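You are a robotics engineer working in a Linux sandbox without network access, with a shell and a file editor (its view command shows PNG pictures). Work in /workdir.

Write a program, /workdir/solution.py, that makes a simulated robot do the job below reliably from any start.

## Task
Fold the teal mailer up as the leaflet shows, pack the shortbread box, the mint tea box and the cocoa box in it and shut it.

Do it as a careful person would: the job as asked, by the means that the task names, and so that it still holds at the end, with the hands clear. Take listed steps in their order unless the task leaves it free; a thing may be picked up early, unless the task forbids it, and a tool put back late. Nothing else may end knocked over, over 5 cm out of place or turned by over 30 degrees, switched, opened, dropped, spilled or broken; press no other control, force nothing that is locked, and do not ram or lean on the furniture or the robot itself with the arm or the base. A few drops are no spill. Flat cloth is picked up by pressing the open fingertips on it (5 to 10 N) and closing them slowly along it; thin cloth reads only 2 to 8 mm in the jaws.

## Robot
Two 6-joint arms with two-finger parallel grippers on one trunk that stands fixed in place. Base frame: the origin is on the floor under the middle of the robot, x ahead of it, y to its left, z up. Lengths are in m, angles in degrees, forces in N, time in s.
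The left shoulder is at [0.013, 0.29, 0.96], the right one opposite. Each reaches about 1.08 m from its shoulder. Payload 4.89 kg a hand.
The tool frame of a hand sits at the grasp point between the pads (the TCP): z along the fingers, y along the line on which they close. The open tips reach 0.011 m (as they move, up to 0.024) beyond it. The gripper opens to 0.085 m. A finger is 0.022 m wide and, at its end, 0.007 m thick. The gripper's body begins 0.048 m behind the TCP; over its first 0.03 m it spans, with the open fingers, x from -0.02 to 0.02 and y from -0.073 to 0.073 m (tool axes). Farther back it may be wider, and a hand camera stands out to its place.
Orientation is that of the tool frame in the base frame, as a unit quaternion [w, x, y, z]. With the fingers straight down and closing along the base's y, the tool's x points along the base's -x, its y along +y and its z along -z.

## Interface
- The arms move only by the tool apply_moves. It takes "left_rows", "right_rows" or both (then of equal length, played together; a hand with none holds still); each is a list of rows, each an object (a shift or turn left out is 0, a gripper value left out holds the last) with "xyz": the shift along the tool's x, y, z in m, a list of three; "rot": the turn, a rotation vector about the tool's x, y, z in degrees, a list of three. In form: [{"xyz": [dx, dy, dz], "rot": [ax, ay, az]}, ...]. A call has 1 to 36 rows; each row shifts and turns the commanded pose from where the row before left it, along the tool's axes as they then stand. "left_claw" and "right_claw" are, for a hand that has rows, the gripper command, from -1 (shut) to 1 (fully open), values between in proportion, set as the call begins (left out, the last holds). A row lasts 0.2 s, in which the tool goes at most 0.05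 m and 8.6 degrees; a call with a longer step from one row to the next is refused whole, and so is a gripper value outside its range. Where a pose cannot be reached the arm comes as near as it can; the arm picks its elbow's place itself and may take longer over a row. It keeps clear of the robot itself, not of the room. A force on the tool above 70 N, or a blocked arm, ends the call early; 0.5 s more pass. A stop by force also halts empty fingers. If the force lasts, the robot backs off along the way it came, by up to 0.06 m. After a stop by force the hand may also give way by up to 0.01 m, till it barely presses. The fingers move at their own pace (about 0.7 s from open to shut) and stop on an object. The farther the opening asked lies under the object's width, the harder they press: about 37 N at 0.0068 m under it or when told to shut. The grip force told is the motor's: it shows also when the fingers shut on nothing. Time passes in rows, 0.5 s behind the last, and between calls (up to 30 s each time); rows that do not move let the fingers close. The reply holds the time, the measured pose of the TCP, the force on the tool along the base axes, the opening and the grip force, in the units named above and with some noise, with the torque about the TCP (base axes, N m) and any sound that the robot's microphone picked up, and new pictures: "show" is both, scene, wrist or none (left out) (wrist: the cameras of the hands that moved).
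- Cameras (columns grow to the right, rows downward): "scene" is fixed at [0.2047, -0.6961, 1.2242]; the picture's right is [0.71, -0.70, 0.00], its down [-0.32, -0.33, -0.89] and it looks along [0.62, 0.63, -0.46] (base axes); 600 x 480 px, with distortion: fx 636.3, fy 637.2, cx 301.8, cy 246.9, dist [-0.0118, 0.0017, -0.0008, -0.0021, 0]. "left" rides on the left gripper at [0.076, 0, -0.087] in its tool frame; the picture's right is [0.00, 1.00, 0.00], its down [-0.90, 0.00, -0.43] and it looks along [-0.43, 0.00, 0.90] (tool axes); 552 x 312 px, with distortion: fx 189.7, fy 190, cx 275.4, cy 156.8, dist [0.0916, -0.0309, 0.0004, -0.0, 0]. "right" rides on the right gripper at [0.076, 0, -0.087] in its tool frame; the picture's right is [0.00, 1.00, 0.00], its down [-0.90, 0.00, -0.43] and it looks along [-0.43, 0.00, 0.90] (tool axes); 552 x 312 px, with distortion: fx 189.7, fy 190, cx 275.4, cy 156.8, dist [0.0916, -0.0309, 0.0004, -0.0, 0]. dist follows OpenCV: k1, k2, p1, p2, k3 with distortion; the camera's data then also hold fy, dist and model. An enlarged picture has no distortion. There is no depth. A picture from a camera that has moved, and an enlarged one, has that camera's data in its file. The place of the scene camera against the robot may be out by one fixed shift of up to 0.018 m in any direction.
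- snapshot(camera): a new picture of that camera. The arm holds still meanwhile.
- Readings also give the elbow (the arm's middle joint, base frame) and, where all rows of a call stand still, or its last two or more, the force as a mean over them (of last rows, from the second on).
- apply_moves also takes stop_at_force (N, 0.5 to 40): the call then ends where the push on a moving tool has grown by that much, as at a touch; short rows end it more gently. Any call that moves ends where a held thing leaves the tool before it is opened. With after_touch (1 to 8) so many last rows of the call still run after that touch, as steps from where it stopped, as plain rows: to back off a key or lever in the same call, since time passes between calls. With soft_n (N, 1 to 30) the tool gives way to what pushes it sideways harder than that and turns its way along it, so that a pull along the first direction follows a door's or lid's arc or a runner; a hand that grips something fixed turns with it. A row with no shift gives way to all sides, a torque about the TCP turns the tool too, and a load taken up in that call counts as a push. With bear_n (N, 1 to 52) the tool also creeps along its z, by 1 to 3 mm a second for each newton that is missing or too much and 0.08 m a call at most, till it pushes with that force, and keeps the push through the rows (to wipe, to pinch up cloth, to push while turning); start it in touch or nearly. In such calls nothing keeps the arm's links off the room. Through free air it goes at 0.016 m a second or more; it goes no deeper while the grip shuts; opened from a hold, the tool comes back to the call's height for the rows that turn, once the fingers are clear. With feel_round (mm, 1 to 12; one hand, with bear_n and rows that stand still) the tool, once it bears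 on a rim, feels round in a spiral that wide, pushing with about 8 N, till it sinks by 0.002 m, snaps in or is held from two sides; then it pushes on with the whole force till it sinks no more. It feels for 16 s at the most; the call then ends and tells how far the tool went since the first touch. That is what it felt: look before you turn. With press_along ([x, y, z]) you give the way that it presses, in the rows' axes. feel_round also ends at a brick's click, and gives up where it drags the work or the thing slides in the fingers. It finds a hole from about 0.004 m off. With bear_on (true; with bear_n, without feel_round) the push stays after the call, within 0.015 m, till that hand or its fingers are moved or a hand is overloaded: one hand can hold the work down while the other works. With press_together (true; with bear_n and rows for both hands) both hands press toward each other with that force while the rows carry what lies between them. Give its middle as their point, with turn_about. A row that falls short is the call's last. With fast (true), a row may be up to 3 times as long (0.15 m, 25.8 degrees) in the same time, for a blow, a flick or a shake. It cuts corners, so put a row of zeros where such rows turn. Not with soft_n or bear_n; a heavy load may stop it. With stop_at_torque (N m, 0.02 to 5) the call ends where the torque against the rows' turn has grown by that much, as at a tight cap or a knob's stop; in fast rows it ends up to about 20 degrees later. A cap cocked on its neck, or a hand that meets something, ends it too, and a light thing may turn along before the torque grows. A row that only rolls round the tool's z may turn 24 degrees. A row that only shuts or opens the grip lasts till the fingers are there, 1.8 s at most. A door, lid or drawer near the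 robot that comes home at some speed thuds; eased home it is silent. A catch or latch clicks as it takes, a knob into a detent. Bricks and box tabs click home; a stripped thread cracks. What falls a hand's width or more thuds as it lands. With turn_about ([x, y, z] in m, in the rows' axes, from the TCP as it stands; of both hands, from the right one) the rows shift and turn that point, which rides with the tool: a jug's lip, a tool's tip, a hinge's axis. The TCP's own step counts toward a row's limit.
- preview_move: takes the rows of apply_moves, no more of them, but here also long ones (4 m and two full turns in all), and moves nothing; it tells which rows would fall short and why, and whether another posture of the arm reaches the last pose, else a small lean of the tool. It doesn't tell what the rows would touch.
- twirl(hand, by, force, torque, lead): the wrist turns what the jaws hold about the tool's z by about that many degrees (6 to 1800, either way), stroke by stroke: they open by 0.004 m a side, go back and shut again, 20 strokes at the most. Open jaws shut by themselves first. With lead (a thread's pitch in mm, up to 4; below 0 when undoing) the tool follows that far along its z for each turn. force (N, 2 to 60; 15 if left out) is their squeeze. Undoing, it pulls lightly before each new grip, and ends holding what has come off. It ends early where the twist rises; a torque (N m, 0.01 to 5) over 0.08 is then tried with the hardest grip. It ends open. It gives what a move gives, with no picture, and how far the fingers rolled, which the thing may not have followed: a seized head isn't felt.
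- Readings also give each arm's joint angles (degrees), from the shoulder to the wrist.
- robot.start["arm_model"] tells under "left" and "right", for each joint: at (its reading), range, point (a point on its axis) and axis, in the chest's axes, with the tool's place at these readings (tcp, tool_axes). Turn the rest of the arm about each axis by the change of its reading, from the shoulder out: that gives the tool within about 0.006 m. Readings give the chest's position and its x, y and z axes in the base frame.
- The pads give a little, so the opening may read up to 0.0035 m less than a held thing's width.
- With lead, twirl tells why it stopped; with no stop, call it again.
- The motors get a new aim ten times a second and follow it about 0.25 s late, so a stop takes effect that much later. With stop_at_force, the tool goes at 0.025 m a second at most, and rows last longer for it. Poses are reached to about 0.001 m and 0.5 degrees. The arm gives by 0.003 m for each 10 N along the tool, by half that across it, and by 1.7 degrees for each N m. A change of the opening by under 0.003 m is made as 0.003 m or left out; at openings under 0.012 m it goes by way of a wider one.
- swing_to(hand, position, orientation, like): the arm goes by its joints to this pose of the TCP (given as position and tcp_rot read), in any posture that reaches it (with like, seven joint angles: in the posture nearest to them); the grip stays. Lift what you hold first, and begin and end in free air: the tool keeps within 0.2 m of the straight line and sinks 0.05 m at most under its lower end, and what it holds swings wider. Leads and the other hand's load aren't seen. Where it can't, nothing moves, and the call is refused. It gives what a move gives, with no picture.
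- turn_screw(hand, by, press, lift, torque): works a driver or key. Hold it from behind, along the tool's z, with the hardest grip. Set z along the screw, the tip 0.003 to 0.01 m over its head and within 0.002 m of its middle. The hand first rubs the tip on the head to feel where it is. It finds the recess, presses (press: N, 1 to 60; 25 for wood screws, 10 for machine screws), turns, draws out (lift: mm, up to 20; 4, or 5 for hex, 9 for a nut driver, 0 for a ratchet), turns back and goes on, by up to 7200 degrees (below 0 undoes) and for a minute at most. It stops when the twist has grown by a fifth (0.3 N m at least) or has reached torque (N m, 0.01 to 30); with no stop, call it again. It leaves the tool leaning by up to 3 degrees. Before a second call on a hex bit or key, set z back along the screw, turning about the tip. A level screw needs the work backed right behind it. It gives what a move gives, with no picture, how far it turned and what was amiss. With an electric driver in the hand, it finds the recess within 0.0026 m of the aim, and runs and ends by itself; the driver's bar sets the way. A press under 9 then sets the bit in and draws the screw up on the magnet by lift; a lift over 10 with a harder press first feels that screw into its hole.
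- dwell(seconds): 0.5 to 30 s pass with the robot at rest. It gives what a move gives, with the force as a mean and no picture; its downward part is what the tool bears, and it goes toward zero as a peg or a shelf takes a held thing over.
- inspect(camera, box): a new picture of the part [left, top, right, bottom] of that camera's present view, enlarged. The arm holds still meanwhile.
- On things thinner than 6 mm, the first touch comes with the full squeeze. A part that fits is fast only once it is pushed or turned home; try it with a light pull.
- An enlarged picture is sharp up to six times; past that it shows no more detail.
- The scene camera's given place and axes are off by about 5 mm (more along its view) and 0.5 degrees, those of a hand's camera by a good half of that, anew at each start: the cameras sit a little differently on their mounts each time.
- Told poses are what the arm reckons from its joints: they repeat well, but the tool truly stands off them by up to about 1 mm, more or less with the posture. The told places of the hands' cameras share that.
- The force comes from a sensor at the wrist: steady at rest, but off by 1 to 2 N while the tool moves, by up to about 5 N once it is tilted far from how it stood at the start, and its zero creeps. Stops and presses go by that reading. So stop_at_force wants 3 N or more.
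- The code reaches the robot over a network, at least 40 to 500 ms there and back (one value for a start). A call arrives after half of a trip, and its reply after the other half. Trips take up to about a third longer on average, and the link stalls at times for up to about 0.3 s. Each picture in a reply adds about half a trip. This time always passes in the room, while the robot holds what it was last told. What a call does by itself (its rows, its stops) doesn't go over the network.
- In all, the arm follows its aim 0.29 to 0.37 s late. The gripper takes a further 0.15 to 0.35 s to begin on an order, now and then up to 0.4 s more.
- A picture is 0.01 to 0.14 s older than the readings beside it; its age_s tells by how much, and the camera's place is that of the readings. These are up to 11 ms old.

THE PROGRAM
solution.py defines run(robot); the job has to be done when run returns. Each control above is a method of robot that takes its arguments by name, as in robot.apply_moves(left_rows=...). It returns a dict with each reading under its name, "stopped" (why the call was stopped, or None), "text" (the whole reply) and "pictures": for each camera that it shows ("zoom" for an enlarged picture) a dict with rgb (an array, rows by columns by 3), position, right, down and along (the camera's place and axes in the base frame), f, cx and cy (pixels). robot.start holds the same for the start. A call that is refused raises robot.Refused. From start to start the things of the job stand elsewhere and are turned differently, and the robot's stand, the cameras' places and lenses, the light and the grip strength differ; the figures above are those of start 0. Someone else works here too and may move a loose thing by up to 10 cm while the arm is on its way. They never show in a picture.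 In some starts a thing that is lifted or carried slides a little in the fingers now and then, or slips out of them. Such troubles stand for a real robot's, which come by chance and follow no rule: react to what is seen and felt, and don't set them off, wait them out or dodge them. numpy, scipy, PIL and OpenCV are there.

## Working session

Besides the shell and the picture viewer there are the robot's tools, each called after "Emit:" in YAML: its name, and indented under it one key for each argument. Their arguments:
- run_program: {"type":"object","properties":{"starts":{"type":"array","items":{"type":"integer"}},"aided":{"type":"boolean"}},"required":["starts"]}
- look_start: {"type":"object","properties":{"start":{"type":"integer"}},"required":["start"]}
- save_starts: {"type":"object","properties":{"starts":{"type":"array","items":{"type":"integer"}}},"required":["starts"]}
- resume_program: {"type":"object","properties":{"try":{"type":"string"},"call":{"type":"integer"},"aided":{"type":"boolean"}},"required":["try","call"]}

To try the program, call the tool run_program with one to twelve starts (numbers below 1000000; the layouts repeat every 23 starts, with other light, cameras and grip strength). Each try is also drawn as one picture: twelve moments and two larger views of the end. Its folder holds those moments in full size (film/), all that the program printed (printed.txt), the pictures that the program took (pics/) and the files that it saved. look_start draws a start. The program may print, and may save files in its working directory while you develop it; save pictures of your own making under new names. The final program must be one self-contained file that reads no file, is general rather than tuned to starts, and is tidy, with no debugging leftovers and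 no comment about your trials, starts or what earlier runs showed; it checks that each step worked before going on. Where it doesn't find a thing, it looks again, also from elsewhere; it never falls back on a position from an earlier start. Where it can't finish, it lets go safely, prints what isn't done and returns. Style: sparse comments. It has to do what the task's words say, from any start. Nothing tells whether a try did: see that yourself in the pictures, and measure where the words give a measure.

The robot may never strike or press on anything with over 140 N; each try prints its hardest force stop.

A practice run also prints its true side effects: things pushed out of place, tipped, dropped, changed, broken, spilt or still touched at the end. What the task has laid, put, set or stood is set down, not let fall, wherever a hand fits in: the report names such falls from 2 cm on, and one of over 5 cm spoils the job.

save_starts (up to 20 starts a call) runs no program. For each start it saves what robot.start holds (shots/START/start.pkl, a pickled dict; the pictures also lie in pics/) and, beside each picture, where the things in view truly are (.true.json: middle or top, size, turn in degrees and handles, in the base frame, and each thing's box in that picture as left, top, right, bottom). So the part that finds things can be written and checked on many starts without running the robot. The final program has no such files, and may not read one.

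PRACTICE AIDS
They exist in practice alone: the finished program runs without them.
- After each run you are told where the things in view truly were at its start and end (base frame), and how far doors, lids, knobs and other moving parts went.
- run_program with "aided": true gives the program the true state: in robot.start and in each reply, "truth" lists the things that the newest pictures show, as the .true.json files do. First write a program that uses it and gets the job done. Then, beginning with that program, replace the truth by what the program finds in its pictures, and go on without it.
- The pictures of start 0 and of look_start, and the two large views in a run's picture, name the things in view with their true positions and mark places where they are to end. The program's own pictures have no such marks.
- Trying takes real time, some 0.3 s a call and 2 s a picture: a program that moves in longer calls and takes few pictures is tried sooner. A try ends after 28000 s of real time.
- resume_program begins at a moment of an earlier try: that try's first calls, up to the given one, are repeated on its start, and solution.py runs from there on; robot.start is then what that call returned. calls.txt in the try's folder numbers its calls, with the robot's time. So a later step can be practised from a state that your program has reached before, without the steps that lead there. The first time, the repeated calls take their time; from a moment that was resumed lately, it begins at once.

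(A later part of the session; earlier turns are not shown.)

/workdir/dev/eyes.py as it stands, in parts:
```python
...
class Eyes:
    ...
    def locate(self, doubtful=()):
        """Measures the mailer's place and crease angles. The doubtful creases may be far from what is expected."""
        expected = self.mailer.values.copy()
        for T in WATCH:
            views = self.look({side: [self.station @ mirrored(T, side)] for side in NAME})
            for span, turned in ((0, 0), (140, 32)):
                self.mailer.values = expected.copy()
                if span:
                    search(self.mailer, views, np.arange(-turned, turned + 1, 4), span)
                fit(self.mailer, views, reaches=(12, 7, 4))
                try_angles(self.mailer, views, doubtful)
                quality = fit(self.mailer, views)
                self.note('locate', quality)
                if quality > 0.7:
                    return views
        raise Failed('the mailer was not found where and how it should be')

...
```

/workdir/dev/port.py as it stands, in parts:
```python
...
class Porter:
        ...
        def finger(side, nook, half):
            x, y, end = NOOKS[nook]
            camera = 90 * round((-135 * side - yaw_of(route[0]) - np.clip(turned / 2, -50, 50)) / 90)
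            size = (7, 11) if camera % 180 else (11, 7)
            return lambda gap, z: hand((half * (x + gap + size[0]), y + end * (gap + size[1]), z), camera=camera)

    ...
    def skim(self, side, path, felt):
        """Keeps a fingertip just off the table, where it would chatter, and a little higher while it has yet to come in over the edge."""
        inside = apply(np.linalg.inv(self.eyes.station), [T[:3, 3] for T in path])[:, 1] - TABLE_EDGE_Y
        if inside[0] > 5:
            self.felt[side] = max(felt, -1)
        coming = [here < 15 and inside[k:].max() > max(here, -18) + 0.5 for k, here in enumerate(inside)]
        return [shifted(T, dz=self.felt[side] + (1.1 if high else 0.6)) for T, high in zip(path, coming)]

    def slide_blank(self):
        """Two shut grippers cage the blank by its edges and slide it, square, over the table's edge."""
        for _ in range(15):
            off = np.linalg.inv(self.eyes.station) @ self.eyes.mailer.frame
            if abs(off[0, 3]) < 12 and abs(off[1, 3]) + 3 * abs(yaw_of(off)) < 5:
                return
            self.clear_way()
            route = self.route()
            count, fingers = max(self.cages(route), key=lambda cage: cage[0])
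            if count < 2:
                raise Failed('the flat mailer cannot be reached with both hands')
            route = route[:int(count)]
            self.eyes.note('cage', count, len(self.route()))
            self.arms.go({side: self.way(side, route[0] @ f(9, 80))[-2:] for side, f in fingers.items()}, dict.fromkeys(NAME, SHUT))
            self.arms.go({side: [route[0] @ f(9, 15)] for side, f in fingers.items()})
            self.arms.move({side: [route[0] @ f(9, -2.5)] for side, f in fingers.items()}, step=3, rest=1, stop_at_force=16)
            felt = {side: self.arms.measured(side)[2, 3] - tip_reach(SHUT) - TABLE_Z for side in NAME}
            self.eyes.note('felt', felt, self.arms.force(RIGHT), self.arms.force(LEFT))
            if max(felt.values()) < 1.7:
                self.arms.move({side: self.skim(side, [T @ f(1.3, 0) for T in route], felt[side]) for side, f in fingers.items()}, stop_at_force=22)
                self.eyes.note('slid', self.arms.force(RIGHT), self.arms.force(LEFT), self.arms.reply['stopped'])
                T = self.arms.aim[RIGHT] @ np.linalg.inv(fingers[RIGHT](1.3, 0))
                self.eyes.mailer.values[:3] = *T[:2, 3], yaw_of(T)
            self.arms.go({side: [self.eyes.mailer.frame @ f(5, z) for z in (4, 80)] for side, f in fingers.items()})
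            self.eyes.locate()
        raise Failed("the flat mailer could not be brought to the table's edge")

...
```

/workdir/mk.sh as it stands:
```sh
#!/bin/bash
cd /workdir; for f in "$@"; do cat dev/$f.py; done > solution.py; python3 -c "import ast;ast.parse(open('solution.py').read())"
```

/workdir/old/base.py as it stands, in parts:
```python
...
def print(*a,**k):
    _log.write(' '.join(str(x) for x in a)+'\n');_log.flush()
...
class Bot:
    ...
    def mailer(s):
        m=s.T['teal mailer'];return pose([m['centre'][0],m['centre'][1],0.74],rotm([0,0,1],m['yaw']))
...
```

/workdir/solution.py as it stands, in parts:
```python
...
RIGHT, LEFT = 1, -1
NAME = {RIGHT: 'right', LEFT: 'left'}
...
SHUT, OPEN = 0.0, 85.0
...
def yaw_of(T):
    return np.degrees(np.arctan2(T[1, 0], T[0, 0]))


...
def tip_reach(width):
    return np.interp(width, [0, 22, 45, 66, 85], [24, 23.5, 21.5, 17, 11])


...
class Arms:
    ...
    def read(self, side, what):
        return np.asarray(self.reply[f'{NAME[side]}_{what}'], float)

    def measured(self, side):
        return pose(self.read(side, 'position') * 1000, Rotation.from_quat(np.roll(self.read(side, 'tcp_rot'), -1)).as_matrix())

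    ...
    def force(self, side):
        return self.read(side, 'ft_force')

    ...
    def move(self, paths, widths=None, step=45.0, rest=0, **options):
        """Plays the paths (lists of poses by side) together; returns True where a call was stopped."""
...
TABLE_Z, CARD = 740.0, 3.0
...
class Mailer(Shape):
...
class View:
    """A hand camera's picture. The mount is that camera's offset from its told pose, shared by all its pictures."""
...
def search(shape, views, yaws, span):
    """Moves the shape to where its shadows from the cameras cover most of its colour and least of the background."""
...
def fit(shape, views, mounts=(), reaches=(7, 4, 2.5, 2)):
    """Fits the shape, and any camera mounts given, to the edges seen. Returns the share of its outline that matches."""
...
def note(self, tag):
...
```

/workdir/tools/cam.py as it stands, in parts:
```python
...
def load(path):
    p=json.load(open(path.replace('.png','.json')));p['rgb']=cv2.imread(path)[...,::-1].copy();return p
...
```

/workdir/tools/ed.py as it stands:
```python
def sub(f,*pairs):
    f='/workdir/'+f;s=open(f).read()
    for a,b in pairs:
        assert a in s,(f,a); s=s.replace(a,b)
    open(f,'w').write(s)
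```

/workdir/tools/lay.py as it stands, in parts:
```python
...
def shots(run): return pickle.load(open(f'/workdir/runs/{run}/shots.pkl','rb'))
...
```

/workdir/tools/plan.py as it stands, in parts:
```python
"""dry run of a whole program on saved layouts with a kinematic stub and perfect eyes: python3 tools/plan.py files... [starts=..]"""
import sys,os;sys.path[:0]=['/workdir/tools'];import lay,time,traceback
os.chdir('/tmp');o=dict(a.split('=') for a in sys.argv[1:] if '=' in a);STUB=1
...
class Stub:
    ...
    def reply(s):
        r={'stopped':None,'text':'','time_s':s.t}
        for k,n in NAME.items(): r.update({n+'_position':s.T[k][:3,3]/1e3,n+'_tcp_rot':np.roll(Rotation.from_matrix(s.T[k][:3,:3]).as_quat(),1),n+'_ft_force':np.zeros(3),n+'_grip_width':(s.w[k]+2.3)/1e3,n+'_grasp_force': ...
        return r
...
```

```bash
cd /workdir && for d in runs/045_*; do echo == $d; grep -E 'cage|felt|slid  ' -A0 $(find $d -name log.txt) | grep -v 'slid out' | grep -v '^--' | head -24| cut -c1-160; done; ls runs/048_start9 runs/048_start9/film
```

```text
== runs/045_start1
  80.1 cage        36.5 36
  85.8 felt        {1: -0.2, -1: 0.1} [-1.0, 0.1, 3.9] [-1.9, 1.5, 6.9]
 101.2 slid        [-0.2, -1.1, 0.0] [0.5, 2.0, 0.2] None
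 105.1 cage        2.75 2
 111.1 felt        {1: -3.7, -1: 0.0} [-0.1, 0.7, 0.5] [-1.1, 0.9, 4.3]
 112.6 slid        [-0.2, -0.1, 0.2] [2.4, -2.3, 5.1] None
== runs/045_start10
  51.3 cage        20.75 20
  58.2 felt        {1: -0.2, -1: 0.2} [0.3, 0.4, 2.1] [-0.9, 1.0, 4.5]
  67.4 slid        [0.5, -0.6, -0.2] [3.4, 0.0, 5.4] None
  71.8 cage        2.75 2
  78.7 felt        {1: -0.2, -1: -2.6} [-1.9, -0.7, 6.9] [-0.8, 0.3, 0.4]
  80.4 slid        [3.6, 0.2, 4.8] [-1.0, 0.7, 0.1] None
== runs/045_start17
  66.0 cage        30.25 54
  73.2 felt        {1: 0.2, -1: 0.2} [-1.8, -0.1, 6.4] [0.7, -1.3, 6.3]
  80.9 slid        [0.2, -0.7, 0.1] [-0.6, 0.1, 0.6] stopped in row 16 (right hand): the force on the tool changed by as much as was asked; the commanded pose n
  85.1 cage        41.0 41
  91.6 felt        {1: -2.2, -1: 0.7} [-0.2, 0.0, 0.3] [-1.8, 0.9, 7.8]
  97.8 slid        [0.6, 0.0, 0.4] [-0.2, 0.7, 0.2] stopped in row 13 (right hand): the force on the tool changed by as much as was asked; the commanded pose no
 103.5 cage        31.5 31
 109.9 felt        {1: -3.3, -1: 0.5} [-0.2, -0.2, -0.5] [-2.4, 1.3, 6.7]
 122.9 slid        [2.2, -1.0, 2.9] [-0.6, 1.9, -0.4] None
 126.7 cage        2.75 2
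 133.1 felt        {1: -2.8, -1: 0.3} [0.5, 0.2, 0.2] [-0.8, 0.6, 7.2]
 134.6 slid        [-0.2, 1.0, -0.2] [1.5, -0.1, 2.5] None
== runs/045_start2
  55.8 cage        26.75 26
  62.8 felt        {1: -0.6, -1: 0.1} [-0.8, -0.8, 3.3] [0.4, 0.3, 5.6]
  74.7 slid        [3.4, -1.0, 4.5] [-0.8, 1.0, 0.3] None
  79.0 cage        2.75 2
  86.5 felt        {1: -2.3, -1: -0.1} [0.4, -0.5, -0.8] [-1.6, 0.0, 6.6]
  88.4 slid        [0.3, -0.2, 0.2] [-0.6, -0.1, 0.5] None
== runs/045_start3
  50.3 cage        12.75 12
  57.0 felt        {1: 0.0, -1: -0.2} [-1.4, -0.2, 3.8] [-0.4, 0.1, 4.4]
  58.4 slid        [-0.2, -0.1, 0.6] [-0.5, -0.1, 0.0] stopped in row 2 (right hand): the force on the tool changed by as much as was asked; the commanded pose 
  62.7 cage        12.75 12
  69.3 felt        {1: 0.1, -1: -0.2} [-1.5, -1.2, 6.5] [-1.1, -0.2, 4.4]
  76.0 slid        [0.5, -0.7, -0.1] [3.7, -2.0, 6.3] None
  80.0 cage        2.75 2
  86.7 felt        {1: 0.2, -1: -2.0} [-2.1, -0.5, 6.2] [0.1, -0.3, 0.6]
  88.5 slid        [0.1, 0.1, 0.1] [0.3, -0.2, -0.4] None
== runs/045_start5
  65.6 cage        45.5 45
  72.4 felt        {1: -0.6, -1: 0.1} [-1.2, 0.1, 4.3] [-0.5, 0.6, 6.7]
  92.4 slid        [-0.5, -2.4, 0.1] [2.6, 2.3, 0.3] None
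  98.2 cage        2.75 2
 105.3 felt        {1: -2.1, -1: 0.0} [0.2, 0.0, 0.6] [0.1, 0.0, 6.0]
 106.9 slid        [-0.3, -0.7, -0.2] [1.3, -0.5, 0.6] None
== runs/045_start6
  65.6 cage        22.75 22
  73.4 felt        {1: 0.3, -1: -0.2} [-2.3, -0.6, 5.4] [-1.0, 0.4, 6.0]
  83.4 slid        [5.1, -1.1, 7.5] [-0.6, 0.9, -0.2] None
  87.2 cage        2.75 2
  93.3 felt        {1: -2.5, -1: -0.2} [0.1, -0.3, 0.1] [-1.7, 1.1, 5.7]
  94.8 slid        [-0.1, -0.6, 0.4] [1.2, -0.8, 1.8] None
== runs/045_start7
  74.7 cage        14.75 14
  81.8 felt        {1: -0.2, -1: 0.2} [-1.1, -0.6, 3.8] [-1.7, 1.3, 7.8]
  88.2 slid        [3.9, -0.5, 6.4] [0.6, 0.6, -0.4] None
  92.4 cage        2.75 2
  99.6 felt        {1: -1.1, -1: 0.1} [-0.2, -0.3, 0.2] [-1.7, 0.4, 5.4]
 101.4 slid        [-0.5, -0.1, 0.6] [4.2, -0.5, 5.2] None
runs/048_start9:
calls.txt
film
film.png
log.txt
pics
printed.txt
shots.pkl
solution.py

runs/048_start9/film:
00_0s.png
01_5s.png
02_16s.png
03_22s.png
04_35s.png
05_44s.png
06_57s.png
07_65s.png
08_90s.png
09_97s.png
10_110s.png
11_110s.png
```

```bash
cd /workdir && diff old/dev_045/port.py dev/port.py | sed -n 1,200p | grep -n -A14 -B2 -E 'skim|felt' | cut -c1-220 | head -80; cat runs/048_start9/printed.txt | tail -5 | cut -c1-400
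```

```text
5-> HIGH_GRIP, OVER_RIM = 19.0, RIM_Z + 18
6-32c33
7:<         self.gripped, self.felt = None, dict.fromkeys(NAME, 0.3)
8----
9:>         self.gripped, self.felt, self.unseen = None, dict.fromkeys(NAME, 0.3), set()
10-35c36
11-<         """How far the gripper stays from the table, the other boxes and the leaflet, which leans back."""
12----
13->         """How far the gripper stays from the table, the tray, the other boxes and the leaflet, which leans back."""
14-38c39,40
15-<         gaps = [height + 8, self.eyes.room(points) + 0.3 * height - 10]
16----
17->         inside = self.eyes.mailer.surrounds(*T[:2, 3])
18->         gaps = [height + 8, self.eyes.room(points) + 0.3 * height - 10, np.full(len(points), self.eyes.mailer.clearance(points, inside))]
19-45,46c47,48
20-<     def grasps(self, box, axes=(1, 0), tilts=(0, 12, 24, 36, -12, -24, -36, -48), depth=24.0):
21-<         """Reachable, clear grips as (pose in the box's frame, width), best first. The jaws close along one of the axes."""
22----
23->     def grasps(self, box, axes=(1, 0), tilts=(0, 12, 24, 36, -12, -24, -36, -48), depth=24.0, spare=22.0):
--
102->         """Keeps a fingertip just off the table, where it would chatter, and a little higher while it has yet to come in over the edge."""
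103-196c206
104:<         return [shifted(T, dz=self.felt[side] + (1.0 if high else -0.5)) for T, high in zip(path, coming)]
105----
106:>         return [shifted(T, dz=self.felt[side] + (1.1 if high else 0.6)) for T, high in zip(path, coming)]
107-200c210
108-<         for _ in range(12):
109----
110->         for _ in range(15):
111-217c227
112:<                 self.arms.move({side: self.skim(side, [T @ f(1.3, 0) for T in route], felt[side]) for side, f in fingers.items()}, stop_at_force=15)
113----
114:>                 self.arms.move({side: self.skim(side, [T @ f(1.3, 0) for T in route], felt[side]) for side, f in fingers.items()}, stop_at_force=22)
115-239,271c249,283
116-<     def pack(self, name, slot, middle=0.0):
117-<         """Stands the box in the left (-1), middle (0) or right (+1) slot of the tray, coming in from the front to miss the wings."""
118-<         for nudge in (0, 0, 2.5, -2.5, 0, 0):
119-<             self.put_aside(name, apply(self.eyes.mailer.frame, TRAY_AREA)[:, :2])
120-<             held = self.pick(name, **packing_grip(self.eyes.boxes[name]))
121-<             if held is None:
122-<                 continue
123-<             side, G, width = held
124-<             box, frame, home = self.eyes.boxes[name], self.eyes.mailer.frame, self.arms.aim[side]
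125-<             yaw = max((90, -90), key=lambda yaw: (turn(Z, yaw) @ G[:3, 0]) @ (-Y if slot else side * X))
126-< 
127-<             def at(x, y, z):
128-<                 return frame @ flat_pose(x, y, yaw, z) @ G
Stopped: the mailer was not found where and how it should be. Not done: bring the flat mailer to the table's edge
```

View /workdir/runs/048_start9/film/09_97s.png

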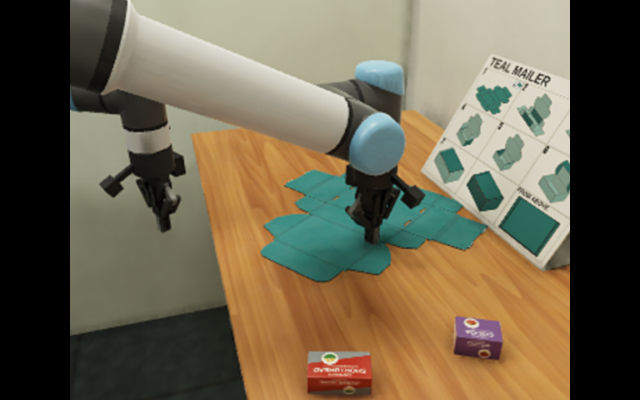

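```bash
cd /workdir && cat tools/ed.py tools/lay.py && cat > /tmp/e1.py <<'EOF'
import sys; sys.path.insert(0,'/workdir/tools')
from ed import sub
sub('/workdir/dev/port.py',
('''"""Keeps a fingertip just off the table, where it would chatter, and a little higher while it has yet to come in over the edge."""''',
 '''"""Keeps a fingertip lightly on the table, but just above it while it has yet to come in over the edge."""'''),
('(1.1 if high else 0.6)','(1.0 if high else -0.4)'),
('''    def slide_blank(self):''','''    def tip_heights(self):
        return {side: self.arms.measured(side)[2, 3] - tip_reach(SHUT) - TABLE_Z for side in NAME}

    def stroke(self, route, fingers):
        """Moves the caged blank along the route for as long as neither finger has climbed onto the card."""
        felt = self.tip_heights()
        paths = {side: self.skim(side, [T @ finger(1.3, 0) for T in route], felt[side]) for side, finger in fingers.items()}
        for first in range(0, len(route), 8):
            if max(self.tip_heights().values()) > 1.9:
                return
            stopped = self.arms.move({side: path[first:first + 8] for side, path in paths.items()}, stop_at_force=22)
            self.eyes.note('slid', self.tip_heights(), self.arms.force(RIGHT), self.arms.force(LEFT), self.arms.reply['stopped'])
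            T = self.arms.aim[RIGHT] @ np.linalg.inv(fingers[RIGHT](1.3, 0))
            self.eyes.mailer.values[:3] = *T[:2, 3], yaw_of(T)
            if stopped:
                return

    def slide_blank(self):'''),
('''            felt = {side: self.arms.measured(side)[2, 3] - tip_reach(SHUT) - TABLE_Z for side in NAME}
            self.eyes.note('felt', felt, self.arms.force(RIGHT), self.arms.force(LEFT))
            if max(felt.values()) < 1.7:
                self.arms.move({side: self.skim(side, [T @ f(1.3, 0) for T in route], felt[side]) for side, f in fingers.items()}, stop_at_force=22)
                self.eyes.note('slid', self.arms.force(RIGHT), self.arms.force(LEFT), self.arms.reply['stopped'])
                T = self.arms.aim[RIGHT] @ np.linalg.inv(fingers[RIGHT](1.3, 0))
                self.eyes.mailer.values[:3] = *T[:2, 3], yaw_of(T)
''','''            self.eyes.note('felt', self.tip_heights(), self.arms.force(RIGHT), self.arms.force(LEFT))
            self.stroke(route, fingers)
'''))
sub('/workdir/dev/eyes.py',
('''            for span, turned in ((0, 0), (140, 32)):''','''            for span, turned in ((0, 0), (140, 32 if self.mailer.creases else 60), (300, 32 if self.mailer.creases else 180)):'''))
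EOF
python3 /tmp/e1.py && ./mk.sh core shape see eyes port fold shut job && cat > /tmp/t.py <<'EOF'
import pickle,time,sys
exec(open('/workdir/solution.py').read())
S=pickle.load(open('/workdir/runs/048_start9/shots.pkl','rb'))
for pair in (S[-4:-2],S[-2:]):
    views=[View(s['pic'],s['mount'],s['w']) for s in pair]
    m=Mailer(672.8,16.7,-152.3); t=time.time()
    search(m,views,np.arange(-180,181,4),300); fit(m,views,reaches=(12,7,4)); print(m.values,fit(m,views),time.time()-t, pair[0]['truth']['teal mailer']['centre'],pair[0]['truth']['teal mailer']['yaw'])
EOF
python3 /tmp/t.py
```

```text
def sub(f,*pairs):
    f='/workdir/'+f;s=open(f).read()
    for a,b in pairs:
        assert a in s,(f,a); s=s.replace(a,b)
    open(f,'w').write(s)
import json,glob,numpy as np,pickle
def truths(s):
    T={}
    for f in glob.glob(f'/workdir/shots/{s}/pics/*.true.json'):
        d=json.load(open(f))
        for t in (d if isinstance(d,list) else d.get('things',d)): T[t['name']]=t
    return T
def start(s): return pickle.load(open(f'/workdir/shots/{s}/start.pkl','rb'))
def shots(run): return pickle.load(open(f'/workdir/runs/{run}/shots.pkl','rb'))
def sheet(I,n=3,path='/workdir/v/m.png'):
    import cv2
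    I=list(I);I+=[I[0]*0]*(-len(I)%n)
    cv2.imwrite(path,np.vstack([np.hstack(I[i:i+n]) for i in range(0,len(I),n)])[...,::-1])Traceback (most recent call last):
  File "/tmp/e1.py", line 3, in <module>
    sub('/workdir/dev/port.py',
    ~~~^^^^^^^^^^^^^^^^^^^^^^^^
    ('''"""Keeps a fingertip just off the table, where it would chatter, and a little higher while it has yet to come in over the edge."""''',
    ^^^^^^^^^^^^^^^^^^^^^^^^^^^^^^^^^^^^^^^^^^^^^^^^^^^^^^^^^^^^^^^^^^^^^^^^^^^^^^^^^^^^^^^^^^^^^^^^^^^^^^^^^^^^^^^^^^^^^^^^^^^^^^^^^^^^^^^^^^
    ...<28 lines>...
                self.stroke(route, fingers)
                ^^^^^^^^^^^^^^^^^^^^^^^^^^^
    '''))
    ^^^^^
  File "/workdir/tools/ed.py", line 2, in sub
    f='/workdir/'+f;s=open(f).read()
                      ~~~~^^^
FileNotFoundError: [Errno 2] No such file or directory: '/workdir//workdir/dev/port.py'
python3.13: can't open file '/tmp/t.py': [Errno 2] No such file or directory
```

```bash
cd /workdir && sed -i "s#'/workdir/dev/#'dev/#; s#((0, 0), (140, 32 if self.mailer.creases else 60), (300, 32 if self.mailer.creases else 180)):#((0, 0), (140, 32), (300, 32 if self.mailer.creases else 180)):#" /tmp/e1.py && python3 /tmp/e1.py && ./mk.sh core shape see eyes port fold shut job && cat > /tmp/t.py <<'EOF'
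import pickle,time,sys
exec(open('/workdir/solution.py').read())
S=pickle.load(open('/workdir/runs/048_start9/shots.pkl','rb'))
for pair in (S[-4:-2],S[-2:]):
    views=[View(s['pic'],s['mount'],s['w']) for s in pair]
    m=Mailer(672.8,16.7,-152.3); t=time.time()
    search(m,views,np.arange(-180,181,4),300); fit(m,views,reaches=(12,7,4)); print(m.values,fit(m,views),time.time()-t, pair[0]['truth']['teal mailer']['centre'],pair[0]['truth']['teal mailer']['yaw'])
EOF
python3 /tmp/t.py
```

```text
[ 913.4663184   -37.19000626 -234.59550241] 0.9730185497470489 0.5478715896606445 [0.914, -0.038, 0.742] 125.0
[ 913.87051396  -37.27085796 -234.61323984] 0.9815126050420168 0.4821031093597412 [0.914, -0.038, 0.742] 125.0
```

```bash
cd /workdir && ./mk.sh core shape see eyes port fold shut job dbg t7 t10
```

```text
(no output)
```

Emit:
run_program:
  starts: [4,9,13,17,12,19]
  aided: true

```text
start 4: the program ran to its end; ended at 142 s after 61 calls; force stops 0; side effects: none; picture: runs/049_start4/film.png
truly, at the start (base frame, m): teal mailer middle [0.864, -0.104, 0.741], turned 127.0 degrees; shortbread box middle [0.666, -0.47, 0.755], turned 80.0 degrees; teal mailer inside top [0.861, -0.107, 0.743], turned 127.0 degrees; mint tea box middle [0.907, 0.116, 0.758], turned -88.0 degrees; cocoa box middle [0.867, -0.406, 0.757], turned 103.0 degrees; teal mailer right inner wall middle [0.751, 0.046, 0.742], turned to 0.0 degrees (shut 90.0, open 0.0); teal mailer right wall top middle [0.77, 0.02, 0.742], turned to 0.0 degrees (shut 90.0, open 0.0); teal mailer right outer wall middle [0.79, -0.006, 0.742], turned to 0.0 degrees (shut 90.0, open 0.0); teal mailer right back ear middle [0.725, -0.064, 0.741], turned to 0.0 degrees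 (shut 90.0, open 0.0); teal mailer right lid wing middle [0.661, -0.128, 0.742], turned to 0.0 degrees (shut 90.0, open 0.0); teal mailer right front ear middle [0.864, 0.041, 0.741], turned to -0.0 degrees (shut 90.0, open 0.0); teal mailer back wall middle [0.794, -0.158, 0.741], turned to -0.0 degrees (shut 90.0, open 0.0); teal mailer tuck flap middle [0.658, -0.26, 0.741], turned to 0.0 degrees (shut 90.0, open 0.0); teal mailer lid middle [0.724, -0.21, 0.741], turned to -0.0 degrees (shut 90.0, open 0.0); teal mailer front wall middle [0.935, -0.051, 0.741], turned to 0.0 degrees (shut 90.0, open 0.0); teal mailer left lid wing middle [0.786, -0.293, 0.741], turned to 0.0 degrees (shut 90.0, open 0.0)
truly, at the end (base frame, m): teal mailer middle [0.606, -0.041, 0.742], turned -90.0 degrees; shortbread box middle [0.666, -0.47, 0.755], turned 80.0 degrees; teal mailer inside top [0.61, -0.041, 0.743], turned -90.0 degrees; mint tea box middle [0.883, 0.381, 0.758], turned -88.0 degrees; cocoa box middle [0.863, -0.46, 0.757], turned 103.0 degrees; teal mailer right front ear middle [0.519, -0.157, 0.741], turned to -0.0 degrees (shut 90.0, open 0.0); teal mailer left front ear middle [0.518, 0.075, 0.741], turned to -1.5 degrees (shut 90.0, open 0.0); teal mailer right outer wall middle [0.606, -0.164, 0.742], turned to 0.0 degrees (shut 90.0, open 0.0); teal mailer left outer wall middle [0.605, 0.082, 0.742], turned to 0.0 degrees (shut 90.0, open 0.0); teal mailer left wall top middle [0.605, 0.115, 0.742], turned to -0.0 degrees (shut 90.0, open 0.0); teal mailer right wall top middle [0.606, -0.197, 0.742], turned to -0.0 degrees (shut 90.0, open 0.0); teal mailer left inner wall middle [0.605, 0.147, 0.742], turned to -0.0 degrees (shut 90.0, open 0.0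); teal mailer right inner wall middle [0.606, -0.229, 0.742], turned to 0.1 degrees (shut 90.0, open 0.0); teal mailer front wall middle [0.517, -0.041, 0.741], turned to -0.1 degrees (shut 90.0, open 0.0); teal mailer right back ear middle [0.693, -0.157, 0.742], turned to 1.1 degrees (shut 90.0, open 0.0); teal mailer left back ear middle [0.692, 0.076, 0.742], turned to 0.0 degrees (shut 90.0, open 0.0)
truly, parts that move: teal mailer right inner wall turns from 90 (shut) to 0 (open) degrees: 0 at the start, 0 to 0.1 on the way, 0.1 at the end; teal mailer right wall top turns from 90 (shut) to 0 (open) degrees: 0 at the start, -0.1 to 0 on the way, -0 at the end; teal mailer right outer wall turns from 90 (shut) to 0 (open) degrees: 0 at the start, -0.2 to 0.1 on the way, 0 at the end; teal mailer right back ear turns from 90 (shut) to 0 (open) degrees: 0 at the start, 0 to 1.1 on the way, 1.1 at the end; teal mailer right lid wing turns from 90 (shut) to 0 (open) degrees: 0 at the start, 0 to 0 on the way, 0 at the end; teal mailer right front ear turns from 90 (shut) to 0 (open) degrees: -0 at the start, -0 to -0 on the way, -0 at the end; teal mailer back wall turns from 90 (shut) to 0 (open) degrees: -0 at the start, -0 to -0 on the way, -0 at the end; teal mailer tuck flap turns from 90 (shut) to 0 (open) degrees: 0 at the start, 0 to 0 on the way, 0 at the end
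The mailer is folded, packed and shut.

start 9: the program ran to its end; ended at 170 s after 89 calls; force stops 0; side effects: none; picture: runs/049_start9/film.png
truly, at the start (base frame, m): teal mailer middle [0.735, -0.183, 0.741], turned 107.0 degrees; shortbread box middle [0.722, -0.429, 0.755], turned 161.0 degrees; teal mailer inside top [0.732, -0.184, 0.743], turned 107.0 degrees; mint tea box middle [0.846, 0.077, 0.758], turned -36.0 degrees; cocoa box middle [0.951, -0.381, 0.757], turned 152.0 degrees; teal mailer left lid wing middle [0.597, -0.333, 0.741], turned to 0.0 degrees (shut 90.0, open 0.0); teal mailer left back ear middle [0.686, -0.319, 0.741], turned to 0.0 degrees (shut 90.0, open 0.0); teal mailer lid middle [0.568, -0.234, 0.741], turned to -0.0 degrees (shut 90.0, open 0.0); teal mailer tuck flap middle [0.488, -0.258, 0.741], turned to -0.0 degrees (shut 90.0, open 0.0); teal mailer back wall middle [0.651, -0.208, 0.741], turned to -0.0 degrees (shut 90.0, open 0.0); teal mailer left wall top middle [0.781, -0.332, 0.741], turned to 0.0 degrees (shut 90.0, open 0.0); teal mailer left outer wall middle [0.771, -0.3, 0.741], turned to -0.0 degrees (shut 90.0, open 0.0); teal mailer left inner wall middle [0.79, -0.363, 0.741], turned to 0.0 degrees (shut 90.0, open 0.0); teal mailer right inner wall middle [0.681, -0.002, 0.741], turned to 0.0 degrees (shut 90.0, open 0.0); teal mailer right lid wing middle [0.536, -0.135, 0.741], turned to 0.0 degrees (shut 90.0, open 0.0); teal mailer right wall top middle [0.69, -0.033, 0.741], turned to 0.0 degrees (shut 90.0, open 0.0)
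truly, at the end (base frame, m): teal mailer middle [0.605, -0.041, 0.742], turned -90.0 degrees; shortbread box middle [0.765, -0.5, 0.755], turned 160.0 degrees; teal mailer inside top [0.609, -0.041, 0.743], turned -90.0 degrees; mint tea box middle [0.842, 0.38, 0.758], turned -36.0 degrees; cocoa box middle [0.885, -0.46, 0.757], turned 152.0 degrees; teal mailer right front ear middle [0.518, -0.158, 0.742], turned to 0.7 degrees (shut 90.0, open 0.0); teal mailer left front ear middle [0.517, 0.074, 0.741], turned to -0.4 degrees (shut 90.0, open 0.0); teal mailer left outer wall middle [0.604, 0.082, 0.742], turned to -0.0 degrees (shut 90.0, open 0.0); teal mailer right outer wall middle [0.606, -0.164, 0.742], turned to -0.0 degrees (shut 90.0, open 0.0); teal mailer left wall top middle [0.604, 0.115, 0.742], turned to 0.0 degrees (shut 90.0, open 0.0); teal mailer right wall top middle [0.606, -0.197, 0.742], turned to -0.0 degrees (shut 90.0, open 0.0); teal mailer left inner wall middle [0.603, 0.147, 0.742], turned to 0.0 degrees (shut 90.0, open 0.0); teal mailer right inner wall middle [0.606, -0.229, 0.742], turned to 0.0 degrees (shut 90.0, open 0.0); teal mailer front wall middle [0.516, -0.042, 0.741], turned to -0.3 degrees (shut 90.0, open 0.0); teal mailer left back ear middle [0.691, 0.076, 0.742], turned to 0.0 degrees (shut 90.0, open 0.0); teal mailer right back ear middle [0.693, -0.157, 0.742], turned to 0.0 degrees (shut 90.0, open 0.0)
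truly, parts that move: teal mailer left lid wing turns from 90 (shut) to 0 (open) degrees: 0 at the start, 0 to 0 on the way, 0 at the end; teal mailer left back ear turns from 90 (shut) to 0 (open) degrees: 0 at the start, 0 to 0 on the way, 0 at the end; teal mailer lid turns from 90 (shut) to 0 (open) degrees: -0 at the start, -2.3 to 0.1 on the way, 0.1 at the end; teal mailer tuck flap turns from 90 (shut) to 0 (open) degrees: -0 at the start, -0 to -0 on the way, 0 at the end; teal mailer back wall turns from 90 (shut) to 0 (open) degrees: -0 at the start, -0.7 to -0 on the way, -0 at the end; teal mailer left wall top turns from 90 (shut) to 0 (open) degrees: 0 at the start, 0 to 0 on the way, 0 at the end; teal mailer left outer wall turns from 90 (shut) to 0 (open) degrees: -0 at the start, -0 to -0 on the way, -0 at the end; teal mailer left inner wall turns from 90 (shut) to 0 (open) degrees: 0 at the start, 0 to 0 on the way, 0 at the end
The mailer is folded, packed and shut.

start 13: the program ran to its end; ended at 163 s after 79 calls; force stops 0; side effects: none; picture: runs/049_start13/film.png
truly, at the start (base frame, m): teal mailer middle [0.84, -0.057, 0.741], turned 89.0 degrees; shortbread box middle [0.925, -0.351, 0.755], turned 73.0 degrees; teal mailer inside top [0.836, -0.057, 0.743], turned 89.0 degrees; mint tea box middle [1.001, 0.193, 0.758], turned -64.0 degrees; cocoa box middle [0.665, -0.282, 0.757], turned -165.0 degrees; teal mailer right lid wing middle [0.665, 0.05, 0.741], turned to 0.0 degrees (shut 90.0, open 0.0); teal mailer right back ear middle [0.755, 0.06, 0.741], turned to 0.0 degrees (shut 90.0, open 0.0); teal mailer tuck flap middle [0.581, -0.053, 0.741], turned to -0.0 degrees (shut 90.0, open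 0.0); teal mailer lid middle [0.665, -0.054, 0.741], turned to -0.0 degrees (shut 90.0, open 0.0); teal mailer back wall middle [0.751, -0.056, 0.741], turned to -0.0 degrees (shut 90.0, open 0.0); teal mailer right wall top middle [0.843, 0.099, 0.741], turned to 0.0 degrees (shut 90.0, open 0.0); teal mailer left lid wing middle [0.662, -0.158, 0.741], turned to 0.0 degrees (shut 90.0, open 0.0); teal mailer right inner wall middle [0.844, 0.131, 0.741], turned to 0.0 degrees (shut 90.0, open 0.0); teal mailer right outer wall middle [0.842, 0.066, 0.741], turned to -0.0 degrees (shut 90.0, open 0.0); teal mailer left back ear middle [0.751, -0.172, 0.741], turned to 0.0 degrees (shut 90.0, open 0.0); teal mailer right front ear middle [0.929, 0.057, 0.741], turned to -0.0 degrees (shut 90.0, open 0.0)
truly, at the end (base frame, m): teal mailer middle [0.605, -0.041, 0.742], turned -90.0 degrees; shortbread box middle [0.884, -0.459, 0.755], turned 73.0 degrees; teal mailer inside top [0.609, -0.041, 0.743], turned -90.0 degrees; mint tea box middle [0.885, 0.38, 0.758], turned -18.0 degrees; cocoa box middle [0.662, -0.46, 0.757], turned -165.0 degrees; teal mailer right front ear middle [0.517, -0.156, 0.741], turned to -0.1 degrees (shut 90.0, open 0.0); teal mailer left front ear middle [0.519, 0.076, 0.741], turned to -0.3 degrees (shut 90.0, open 0.0); teal mailer right outer wall middle [0.604, -0.164, 0.742], turned to -0.0 degrees (shut 90.0, open 0.0); teal mailer right wall top middle [0.604, -0.196, 0.742], turned to 0.2 degrees (shut 90.0, open 0.0); teal mailer left outer wall middle [0.606, 0.082, 0.742], turned to 0.3 degrees (shut 90.0, open 0.0); teal mailer left wall top middle [0.606, 0.115, 0.742], turned to -0.4 degrees (shut 90.0, open 0.0);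 teal mailer right inner wall middle [0.604, -0.229, 0.742], turned to 0.1 degrees (shut 90.0, open 0.0); teal mailer left inner wall middle [0.606, 0.148, 0.742], turned to -0.2 degrees (shut 90.0, open 0.0); teal mailer front wall middle [0.517, -0.04, 0.741], turned to 0.0 degrees (shut 90.0, open 0.0); teal mailer right back ear middle [0.691, -0.157, 0.742], turned to 0.4 degrees (shut 90.0, open 0.0); teal mailer left back ear middle [0.693, 0.075, 0.742], turned to 0.0 degrees (shut 90.0, open 0.0)
truly, parts that move: teal mailer right lid wing turns from 90 (shut) to 0 (open) degrees: 0 at the start, 0 to 0.5 on the way, 0.5 at the end; teal mailer right back ear turns from 90 (shut) to 0 (open) degrees: 0 at the start, 0 to 0.4 on the way, 0.4 at the end; teal mailer tuck flap turns from 90 (shut) to 0 (open) degrees: -0 at the start, -0 to 0.2 on the way, 0.2 at the end; teal mailer lid turns from 90 (shut) to 0 (open) degrees: -0 at the start, -0.5 to 0.2 on the way, 0.2 at the end; teal mailer back wall turns from 90 (shut) to 0 (open) degrees: -0 at the start, -0.3 to -0 on the way, -0.2 at the end; teal mailer right wall top turns from 90 (shut) to 0 (open) degrees: 0 at the start, 0 to 0.2 on the way, 0.2 at the end; teal mailer left lid wing turns from 90 (shut) to 0 (open) degrees: 0 at the start, 0 to 0.5 on the way, 0.5 at the end; teal mailer right inner wall turns from 90 (shut) to 0 (open) degrees: 0 at the start, 0 to 0.1 on the way, 0.1 at the end
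The mailer is folded, packed and shut.

start 17: the program ran to its end; ended at 141 s after 79 calls; force stops 0; side effects: none; picture: runs/049_start17/film.png
truly, at the start (base frame, m): teal mailer middle [0.8, -0.004, 0.741], turned 146.0 degrees; shortbread box middle [0.927, -0.258, 0.755], turned 99.0 degrees; teal mailer inside top [0.798, -0.007, 0.743], turned 146.0 degrees; mint tea box middle [0.896, 0.199, 0.758], turned 1.0 degrees; cocoa box middle [0.798, -0.326, 0.757], turned -37.0 degrees; teal mailer tuck flap middle [0.657, -0.22, 0.741], turned to -0.0 degrees (shut 90.0, open 0.0); teal mailer lid middle [0.703, -0.15, 0.741], turned to -0.0 degrees (shut 90.0, open 0.0); teal mailer right lid wing middle [0.616, -0.094, 0.741], turned to 0.0 degrees (shut 90.0, open 0.0); teal mailer left lid wing middle [0.789, -0.208, 0.741], turned to 0.0 degrees (shut 90.0, open 0.0); teal mailer right inner wall middle [0.643, 0.1, 0.741], turned to 0.0 degrees (shut 90.0, open 0.0); teal mailer right wall top middle [0.67, 0.082, 0.741], turned to 0.0 degrees (shut 90.0, open 0.0); teal mailer right outer wall middle [0.697, 0.064, 0.741], turned to -0.0 degrees (shut 90.0, open 0.0); teal mailer right front ear middle [0.751, 0.133, 0.741], turned to -0.0 degrees (shut 90.0, open 0.0); teal mailer back wall middle [0.751, -0.078, 0.741], turned to -0.0 degrees (shut 90.0, open 0.0); teal mailer right back ear middle [0.655, -0.012, 0.741], turned to 0.0 degrees (shut 90.0, open 0.0); teal mailer left back ear middle [0.848, -0.141, 0.741], turned to 0.0 degrees (shut 90.0, open 0.0)
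truly, at the end (base frame, m): teal mailer middle [0.605, -0.041, 0.742], turned -90.0 degrees; shortbread box middle [0.662, -0.464, 0.755], turned 96.0 degrees; teal mailer inside top [0.609, -0.041, 0.743], turned -90.0 degrees; mint tea box middle [0.885, 0.379, 0.758], turned 2.0 degrees; cocoa box middle [0.803, -0.462, 0.757], turned -37.0 degrees; teal mailer right front ear middle [0.518, -0.157, 0.741], turned to -0.1 degrees (shut 90.0, open 0.0); teal mailer left front ear middle [0.518, 0.075, 0.741], turned to -0.4 degrees (shut 90.0, open 0.0); teal mailer left outer wall middle [0.605, 0.082, 0.742], turned to -0.0 degrees (shut 90.0, open 0.0); teal mailer right outer wall middle [0.605, -0.164, 0.742], turned to 0.0 degrees (shut 90.0, open 0.0); teal mailer left wall top middle [0.605, 0.115, 0.742], turned to 0.0 degrees (shut 90.0, open 0.0); teal mailer right wall top middle [0.605, -0.197, 0.742], turned to 0.0 degrees (shut 90.0, open 0.0); teal mailer left inner wall middle [0.605, 0.147, 0.742], turned to 0.0 degrees (shut 90.0, open 0.0); teal mailer right inner wall middle [0.605, -0.229, 0.742], turned to 0.0 degrees (shut 90.0, open 0.0); teal mailer front wall middle [0.517, -0.041, 0.741], turned to -0.1 degrees (shut 90.0, open 0.0); teal mailer left back ear middle [0.692, 0.075, 0.742], turned to 0.0 degrees (shut 90.0, open 0.0); teal mailer right back ear middle [0.692, -0.157, 0.742], turned to 0.0 degrees (shut 90.0, open 0.0)
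truly, parts that move: teal mailer tuck flap turns from 90 (shut) to 0 (open) degrees: -0 at the start, -0 to -0 on the way, 0 at the end; teal mailer lid turns from 90 (shut) to 0 (open) degrees: -0 at the start, -0 to -0 on the way, 0 at the end; teal mailer right lid wing turns from 90 (shut) to 0 (open) degrees: 0 at the start, 0 to 0 on the way, 0 at the end; teal mailer left lid wing turns from 90 (shut) to 0 (open) degrees: 0 at the start, 0 to 0 on the way, 0 at the end; teal mailer right inner wall turns from 90 (shut) to 0 (open) degrees: 0 at the start, 0 to 0 on the way, 0 at the end; teal mailer right wall top turns from 90 (shut) to 0 (open) degrees: 0 at the start, 0 to 0 on the way, 0 at the end; teal mailer right outer wall turns from 90 (shut) to 0 (open) degrees: -0 at the start, -0.1 to -0 on the way, 0 at the end; teal mailer right front ear turns from 90 (shut) to 0 (open) degrees: -0 at the start, -0.1 to -0 on the way, -0.1 at the end
The mailer is folded, packed and shut.

start 12: the program ran to its end; ended at 112 s after 60 calls; force stops 0; side effects: none; picture: runs/049_start12/film.png
truly, at the start (base frame, m): teal mailer middle [0.75, -0.165, 0.741], turned -2.0 degrees; shortbread box middle [0.824, -0.378, 0.755], turned -123.0 degrees; teal mailer inside top [0.75, -0.161, 0.743], turned -2.0 degrees; mint tea box middle [0.946, 0.099, 0.758], turned 71.0 degrees; cocoa box middle [1.006, -0.364, 0.757], turned -66.0 degrees; teal mailer left lid wing middle [0.653, 0.015, 0.741], turned to 0.0 degrees (shut 90.0, open 0.0); teal mailer left front ear middle [0.63, -0.248, 0.741], turned to -0.0 degrees (shut 90.0, open 0.0); teal mailer front wall middle [0.746, -0.254, 0.741], turned to 0.0 degrees (shut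 90.0, open 0.0); teal mailer tuck flap middle [0.76, 0.093, 0.741], turned to -0.0 degrees (shut 90.0, open 0.0); teal mailer left back ear middle [0.637, -0.073, 0.741], turned to 0.0 degrees (shut 90.0, open 0.0); teal mailer left outer wall middle [0.627, -0.16, 0.741], turned to -0.0 degrees (shut 90.0, open 0.0); teal mailer left wall top middle [0.594, -0.159, 0.741], turned to -0.0 degrees (shut 90.0, open 0.0); teal mailer lid middle [0.757, 0.01, 0.741], turned to -0.0 degrees (shut 90.0, open 0.0); teal mailer left inner wall middle [0.562, -0.158, 0.741], turned to -0.0 degrees (shut 90.0, open 0.0); teal mailer right front ear middle [0.862, -0.257, 0.741], turned to -0.0 degrees (shut 90.0, open 0.0); teal mailer back wall middle [0.753, -0.077, 0.741], turned to -0.0 degrees (shut 90.0, open 0.0)
truly, at the end (base frame, m): teal mailer middle [0.603, -0.04, 0.742], turned -90.0 degrees; shortbread box middle [0.821, -0.458, 0.755], turned -123.0 degrees; teal mailer inside top [0.607, -0.04, 0.743], turned -90.0 degrees; mint tea box middle [0.882, 0.378, 0.758], turned 71.0 degrees; cocoa box middle [0.882, -0.579, 0.757], turned -66.0 degrees; teal mailer left front ear middle [0.516, 0.076, 0.741], turned to 0.0 degrees (shut 90.0, open 0.0); teal mailer right front ear middle [0.515, -0.156, 0.741], turned to -1.5 degrees (shut 90.0, open 0.0); teal mailer right outer wall middle [0.602, -0.163, 0.742], turned to -0.0 degrees (shut 90.0, open 0.0); teal mailer left outer wall middle [0.603, 0.083, 0.742], turned to 0.0 degrees (shut 90.0, open 0.0); teal mailer right wall top middle [0.602, -0.196, 0.741], turned to 0.0 degrees (shut 90.0, open 0.0); teal mailer left wall top middle [0.603, 0.116, 0.742], turned to 0.0 degrees (shut 90.0, open 0.0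); teal mailer right inner wall middle [0.602, -0.228, 0.742], turned to 0.0 degrees (shut 90.0, open 0.0); teal mailer left inner wall middle [0.604, 0.148, 0.742], turned to 0.0 degrees (shut 90.0, open 0.0); teal mailer front wall middle [0.515, -0.04, 0.741], turned to -0.1 degrees (shut 90.0, open 0.0); teal mailer right back ear middle [0.69, -0.157, 0.742], turned to 0.0 degrees (shut 90.0, open 0.0); teal mailer left back ear middle [0.69, 0.075, 0.742], turned to 0.0 degrees (shut 90.0, open 0.0)
truly, parts that move: teal mailer left lid wing turns from 90 (shut) to 0 (open) degrees: 0 at the start, 0 to 0 on the way, 0 at the end; teal mailer left front ear turns from 90 (shut) to 0 (open) degrees: -0 at the start, -0 to -0 on the way, 0 at the end; teal mailer front wall turns from 90 (shut) to 0 (open) degrees: 0 at the start, -0.1 to 0 on the way, -0.1 at the end; teal mailer tuck flap turns from 90 (shut) to 0 (open) degrees: -0 at the start, -0 to -0 on the way, -0 at the end; teal mailer left back ear turns from 90 (shut) to 0 (open) degrees: 0 at the start, 0 to 0.1 on the way, 0 at the end; teal mailer left outer wall turns from 90 (shut) to 0 (open) degrees: -0 at the start, -0 to -0 on the way, 0 at the end; teal mailer left wall top turns from 90 (shut) to 0 (open) degrees: -0 at the start, -0 to -0 on the way, 0 at the end; teal mailer lid turns from 90 (shut) to 0 (open) degrees: -0 at the start, -0 to -0 on the way, -0 at the end
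The mailer is folded, packed and shut.

start 19: the program ran to its end; ended at 137 s after 70 calls; force stops 0; side effects: none; picture: runs/049_start19/film.png
truly, at the start (base frame, m): teal mailer middle [0.722, -0.105, 0.741], turned -92.0 degrees; shortbread box middle [0.722, -0.377, 0.755], turned -18.0 degrees; teal mailer inside top [0.726, -0.106, 0.743], turned -92.0 degrees; mint tea box middle [0.832, 0.192, 0.758], turned 29.0 degrees; cocoa box middle [0.965, -0.348, 0.757], turned -90.0 degrees; teal mailer right inner wall middle [0.714, -0.293, 0.741], turned to 0.0 degrees (shut 90.0, open 0.0); teal mailer right wall top middle [0.716, -0.261, 0.741], turned to 0.0 degrees (shut 90.0, open 0.0); teal mailer right front ear middle [0.63, -0.218, 0.741], turned to -0.0 degrees (shut 90.0, open 0.0); teal mailer right outer wall middle [0.717, -0.228, 0.741], turned to -0.0 degrees (shut 90.0, open 0.0); teal mailer left front ear middle [0.64, 0.014, 0.741], turned to -0.0 degrees (shut 90.0, open 0.0); teal mailer left inner wall middle [0.73, 0.083, 0.741], turned to 0.0 degrees (shut 90.0, open 0.0); teal mailer left wall top middle [0.729, 0.05, 0.741], turned to 0.0 degrees (shut 90.0, open 0.0); teal mailer right back ear middle [0.804, -0.225, 0.741], turned to 0.0 degrees (shut 90.0, open 0.0); teal mailer left outer wall middle [0.727, 0.018, 0.741], turned to -0.0 degrees (shut 90.0, open 0.0); teal mailer front wall middle [0.634, -0.102, 0.741], turned to 0.0 degrees (shut 90.0, open 0.0); teal mailer right lid wing middle [0.894, -0.216, 0.741], turned to 0.0 degrees (shut 90.0, open 0.0)
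truly, at the end (base frame, m): teal mailer middle [0.607, -0.038, 0.742], turned -90.0 degrees; shortbread box middle [0.724, -0.46, 0.755], turned -18.0 degrees; teal mailer inside top [0.611, -0.038, 0.743], turned -90.0 degrees; mint tea box middle [0.824, 0.38, 0.758], turned 29.0 degrees; cocoa box middle [0.885, -0.461, 0.757], turned -93.0 degrees; teal mailer left front ear middle [0.52, 0.078, 0.741], turned to -0.0 degrees (shut 90.0, open 0.0); teal mailer right front ear middle [0.52, -0.154, 0.741], turned to -0.4 degrees (shut 90.0, open 0.0); teal mailer right outer wall middle [0.607, -0.161, 0.742], turned to -0.0 degrees (shut 90.0, open 0.0); teal mailer left outer wall middle [0.607, 0.085, 0.742], turned to 0.0 degrees (shut 90.0, open 0.0); teal mailer right wall top middle [0.607, -0.194, 0.742], turned to 0.0 degrees (shut 90.0, open 0.0); teal mailer left wall top middle [0.607, 0.117, 0.742], turned to 0.0 degrees (shut 90.0, open 0.0); teal mailer right inner wall middle [0.607, -0.227, 0.742], turned to 0.0 degrees (shut 90.0, open 0.0); teal mailer left inner wall middle [0.607, 0.15, 0.742], turned to 0.0 degrees (shut 90.0, open 0.0); teal mailer front wall middle [0.519, -0.038, 0.741], turned to -0.1 degrees (shut 90.0, open 0.0); teal mailer right back ear middle [0.694, -0.154, 0.742], turned to 0.0 degrees (shut 90.0, open 0.0); teal mailer left back ear middle [0.694, 0.078, 0.742], turned to 0.0 degrees (shut 90.0, open 0.0)
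truly, parts that move: teal mailer right inner wall turns from 90 (shut) to 0 (open) degrees: 0 at the start, 0 to 0 on the way, 0 at the end; teal mailer right wall top turns from 90 (shut) to 0 (open) degrees: 0 at the start, 0 to 0 on the way, 0 at the end; teal mailer right front ear turns from 90 (shut) to 0 (open) degrees: -0 at the start, -0.5 to -0 on the way, -0.4 at the end; teal mailer right outer wall turns from 90 (shut) to 0 (open) degrees: -0 at the start, -0 to -0 on the way, -0 at the end; teal mailer left front ear turns from 90 (shut) to 0 (open) degrees: -0 at the start, -0 to -0 on the way, -0 at the end; teal mailer left inner wall turns from 90 (shut) to 0 (open) degrees: 0 at the start, 0 to 0 on the way, 0 at the end; teal mailer left wall top turns from 90 (shut) to 0 (open) degrees: 0 at the start, 0 to 0 on the way, 0 at the end; teal mailer right back ear turns from 90 (shut) to 0 (open) degrees: 0 at the start, 0 to 0 on the way, 0 at the end
The mailer is folded, packed and shut.
```

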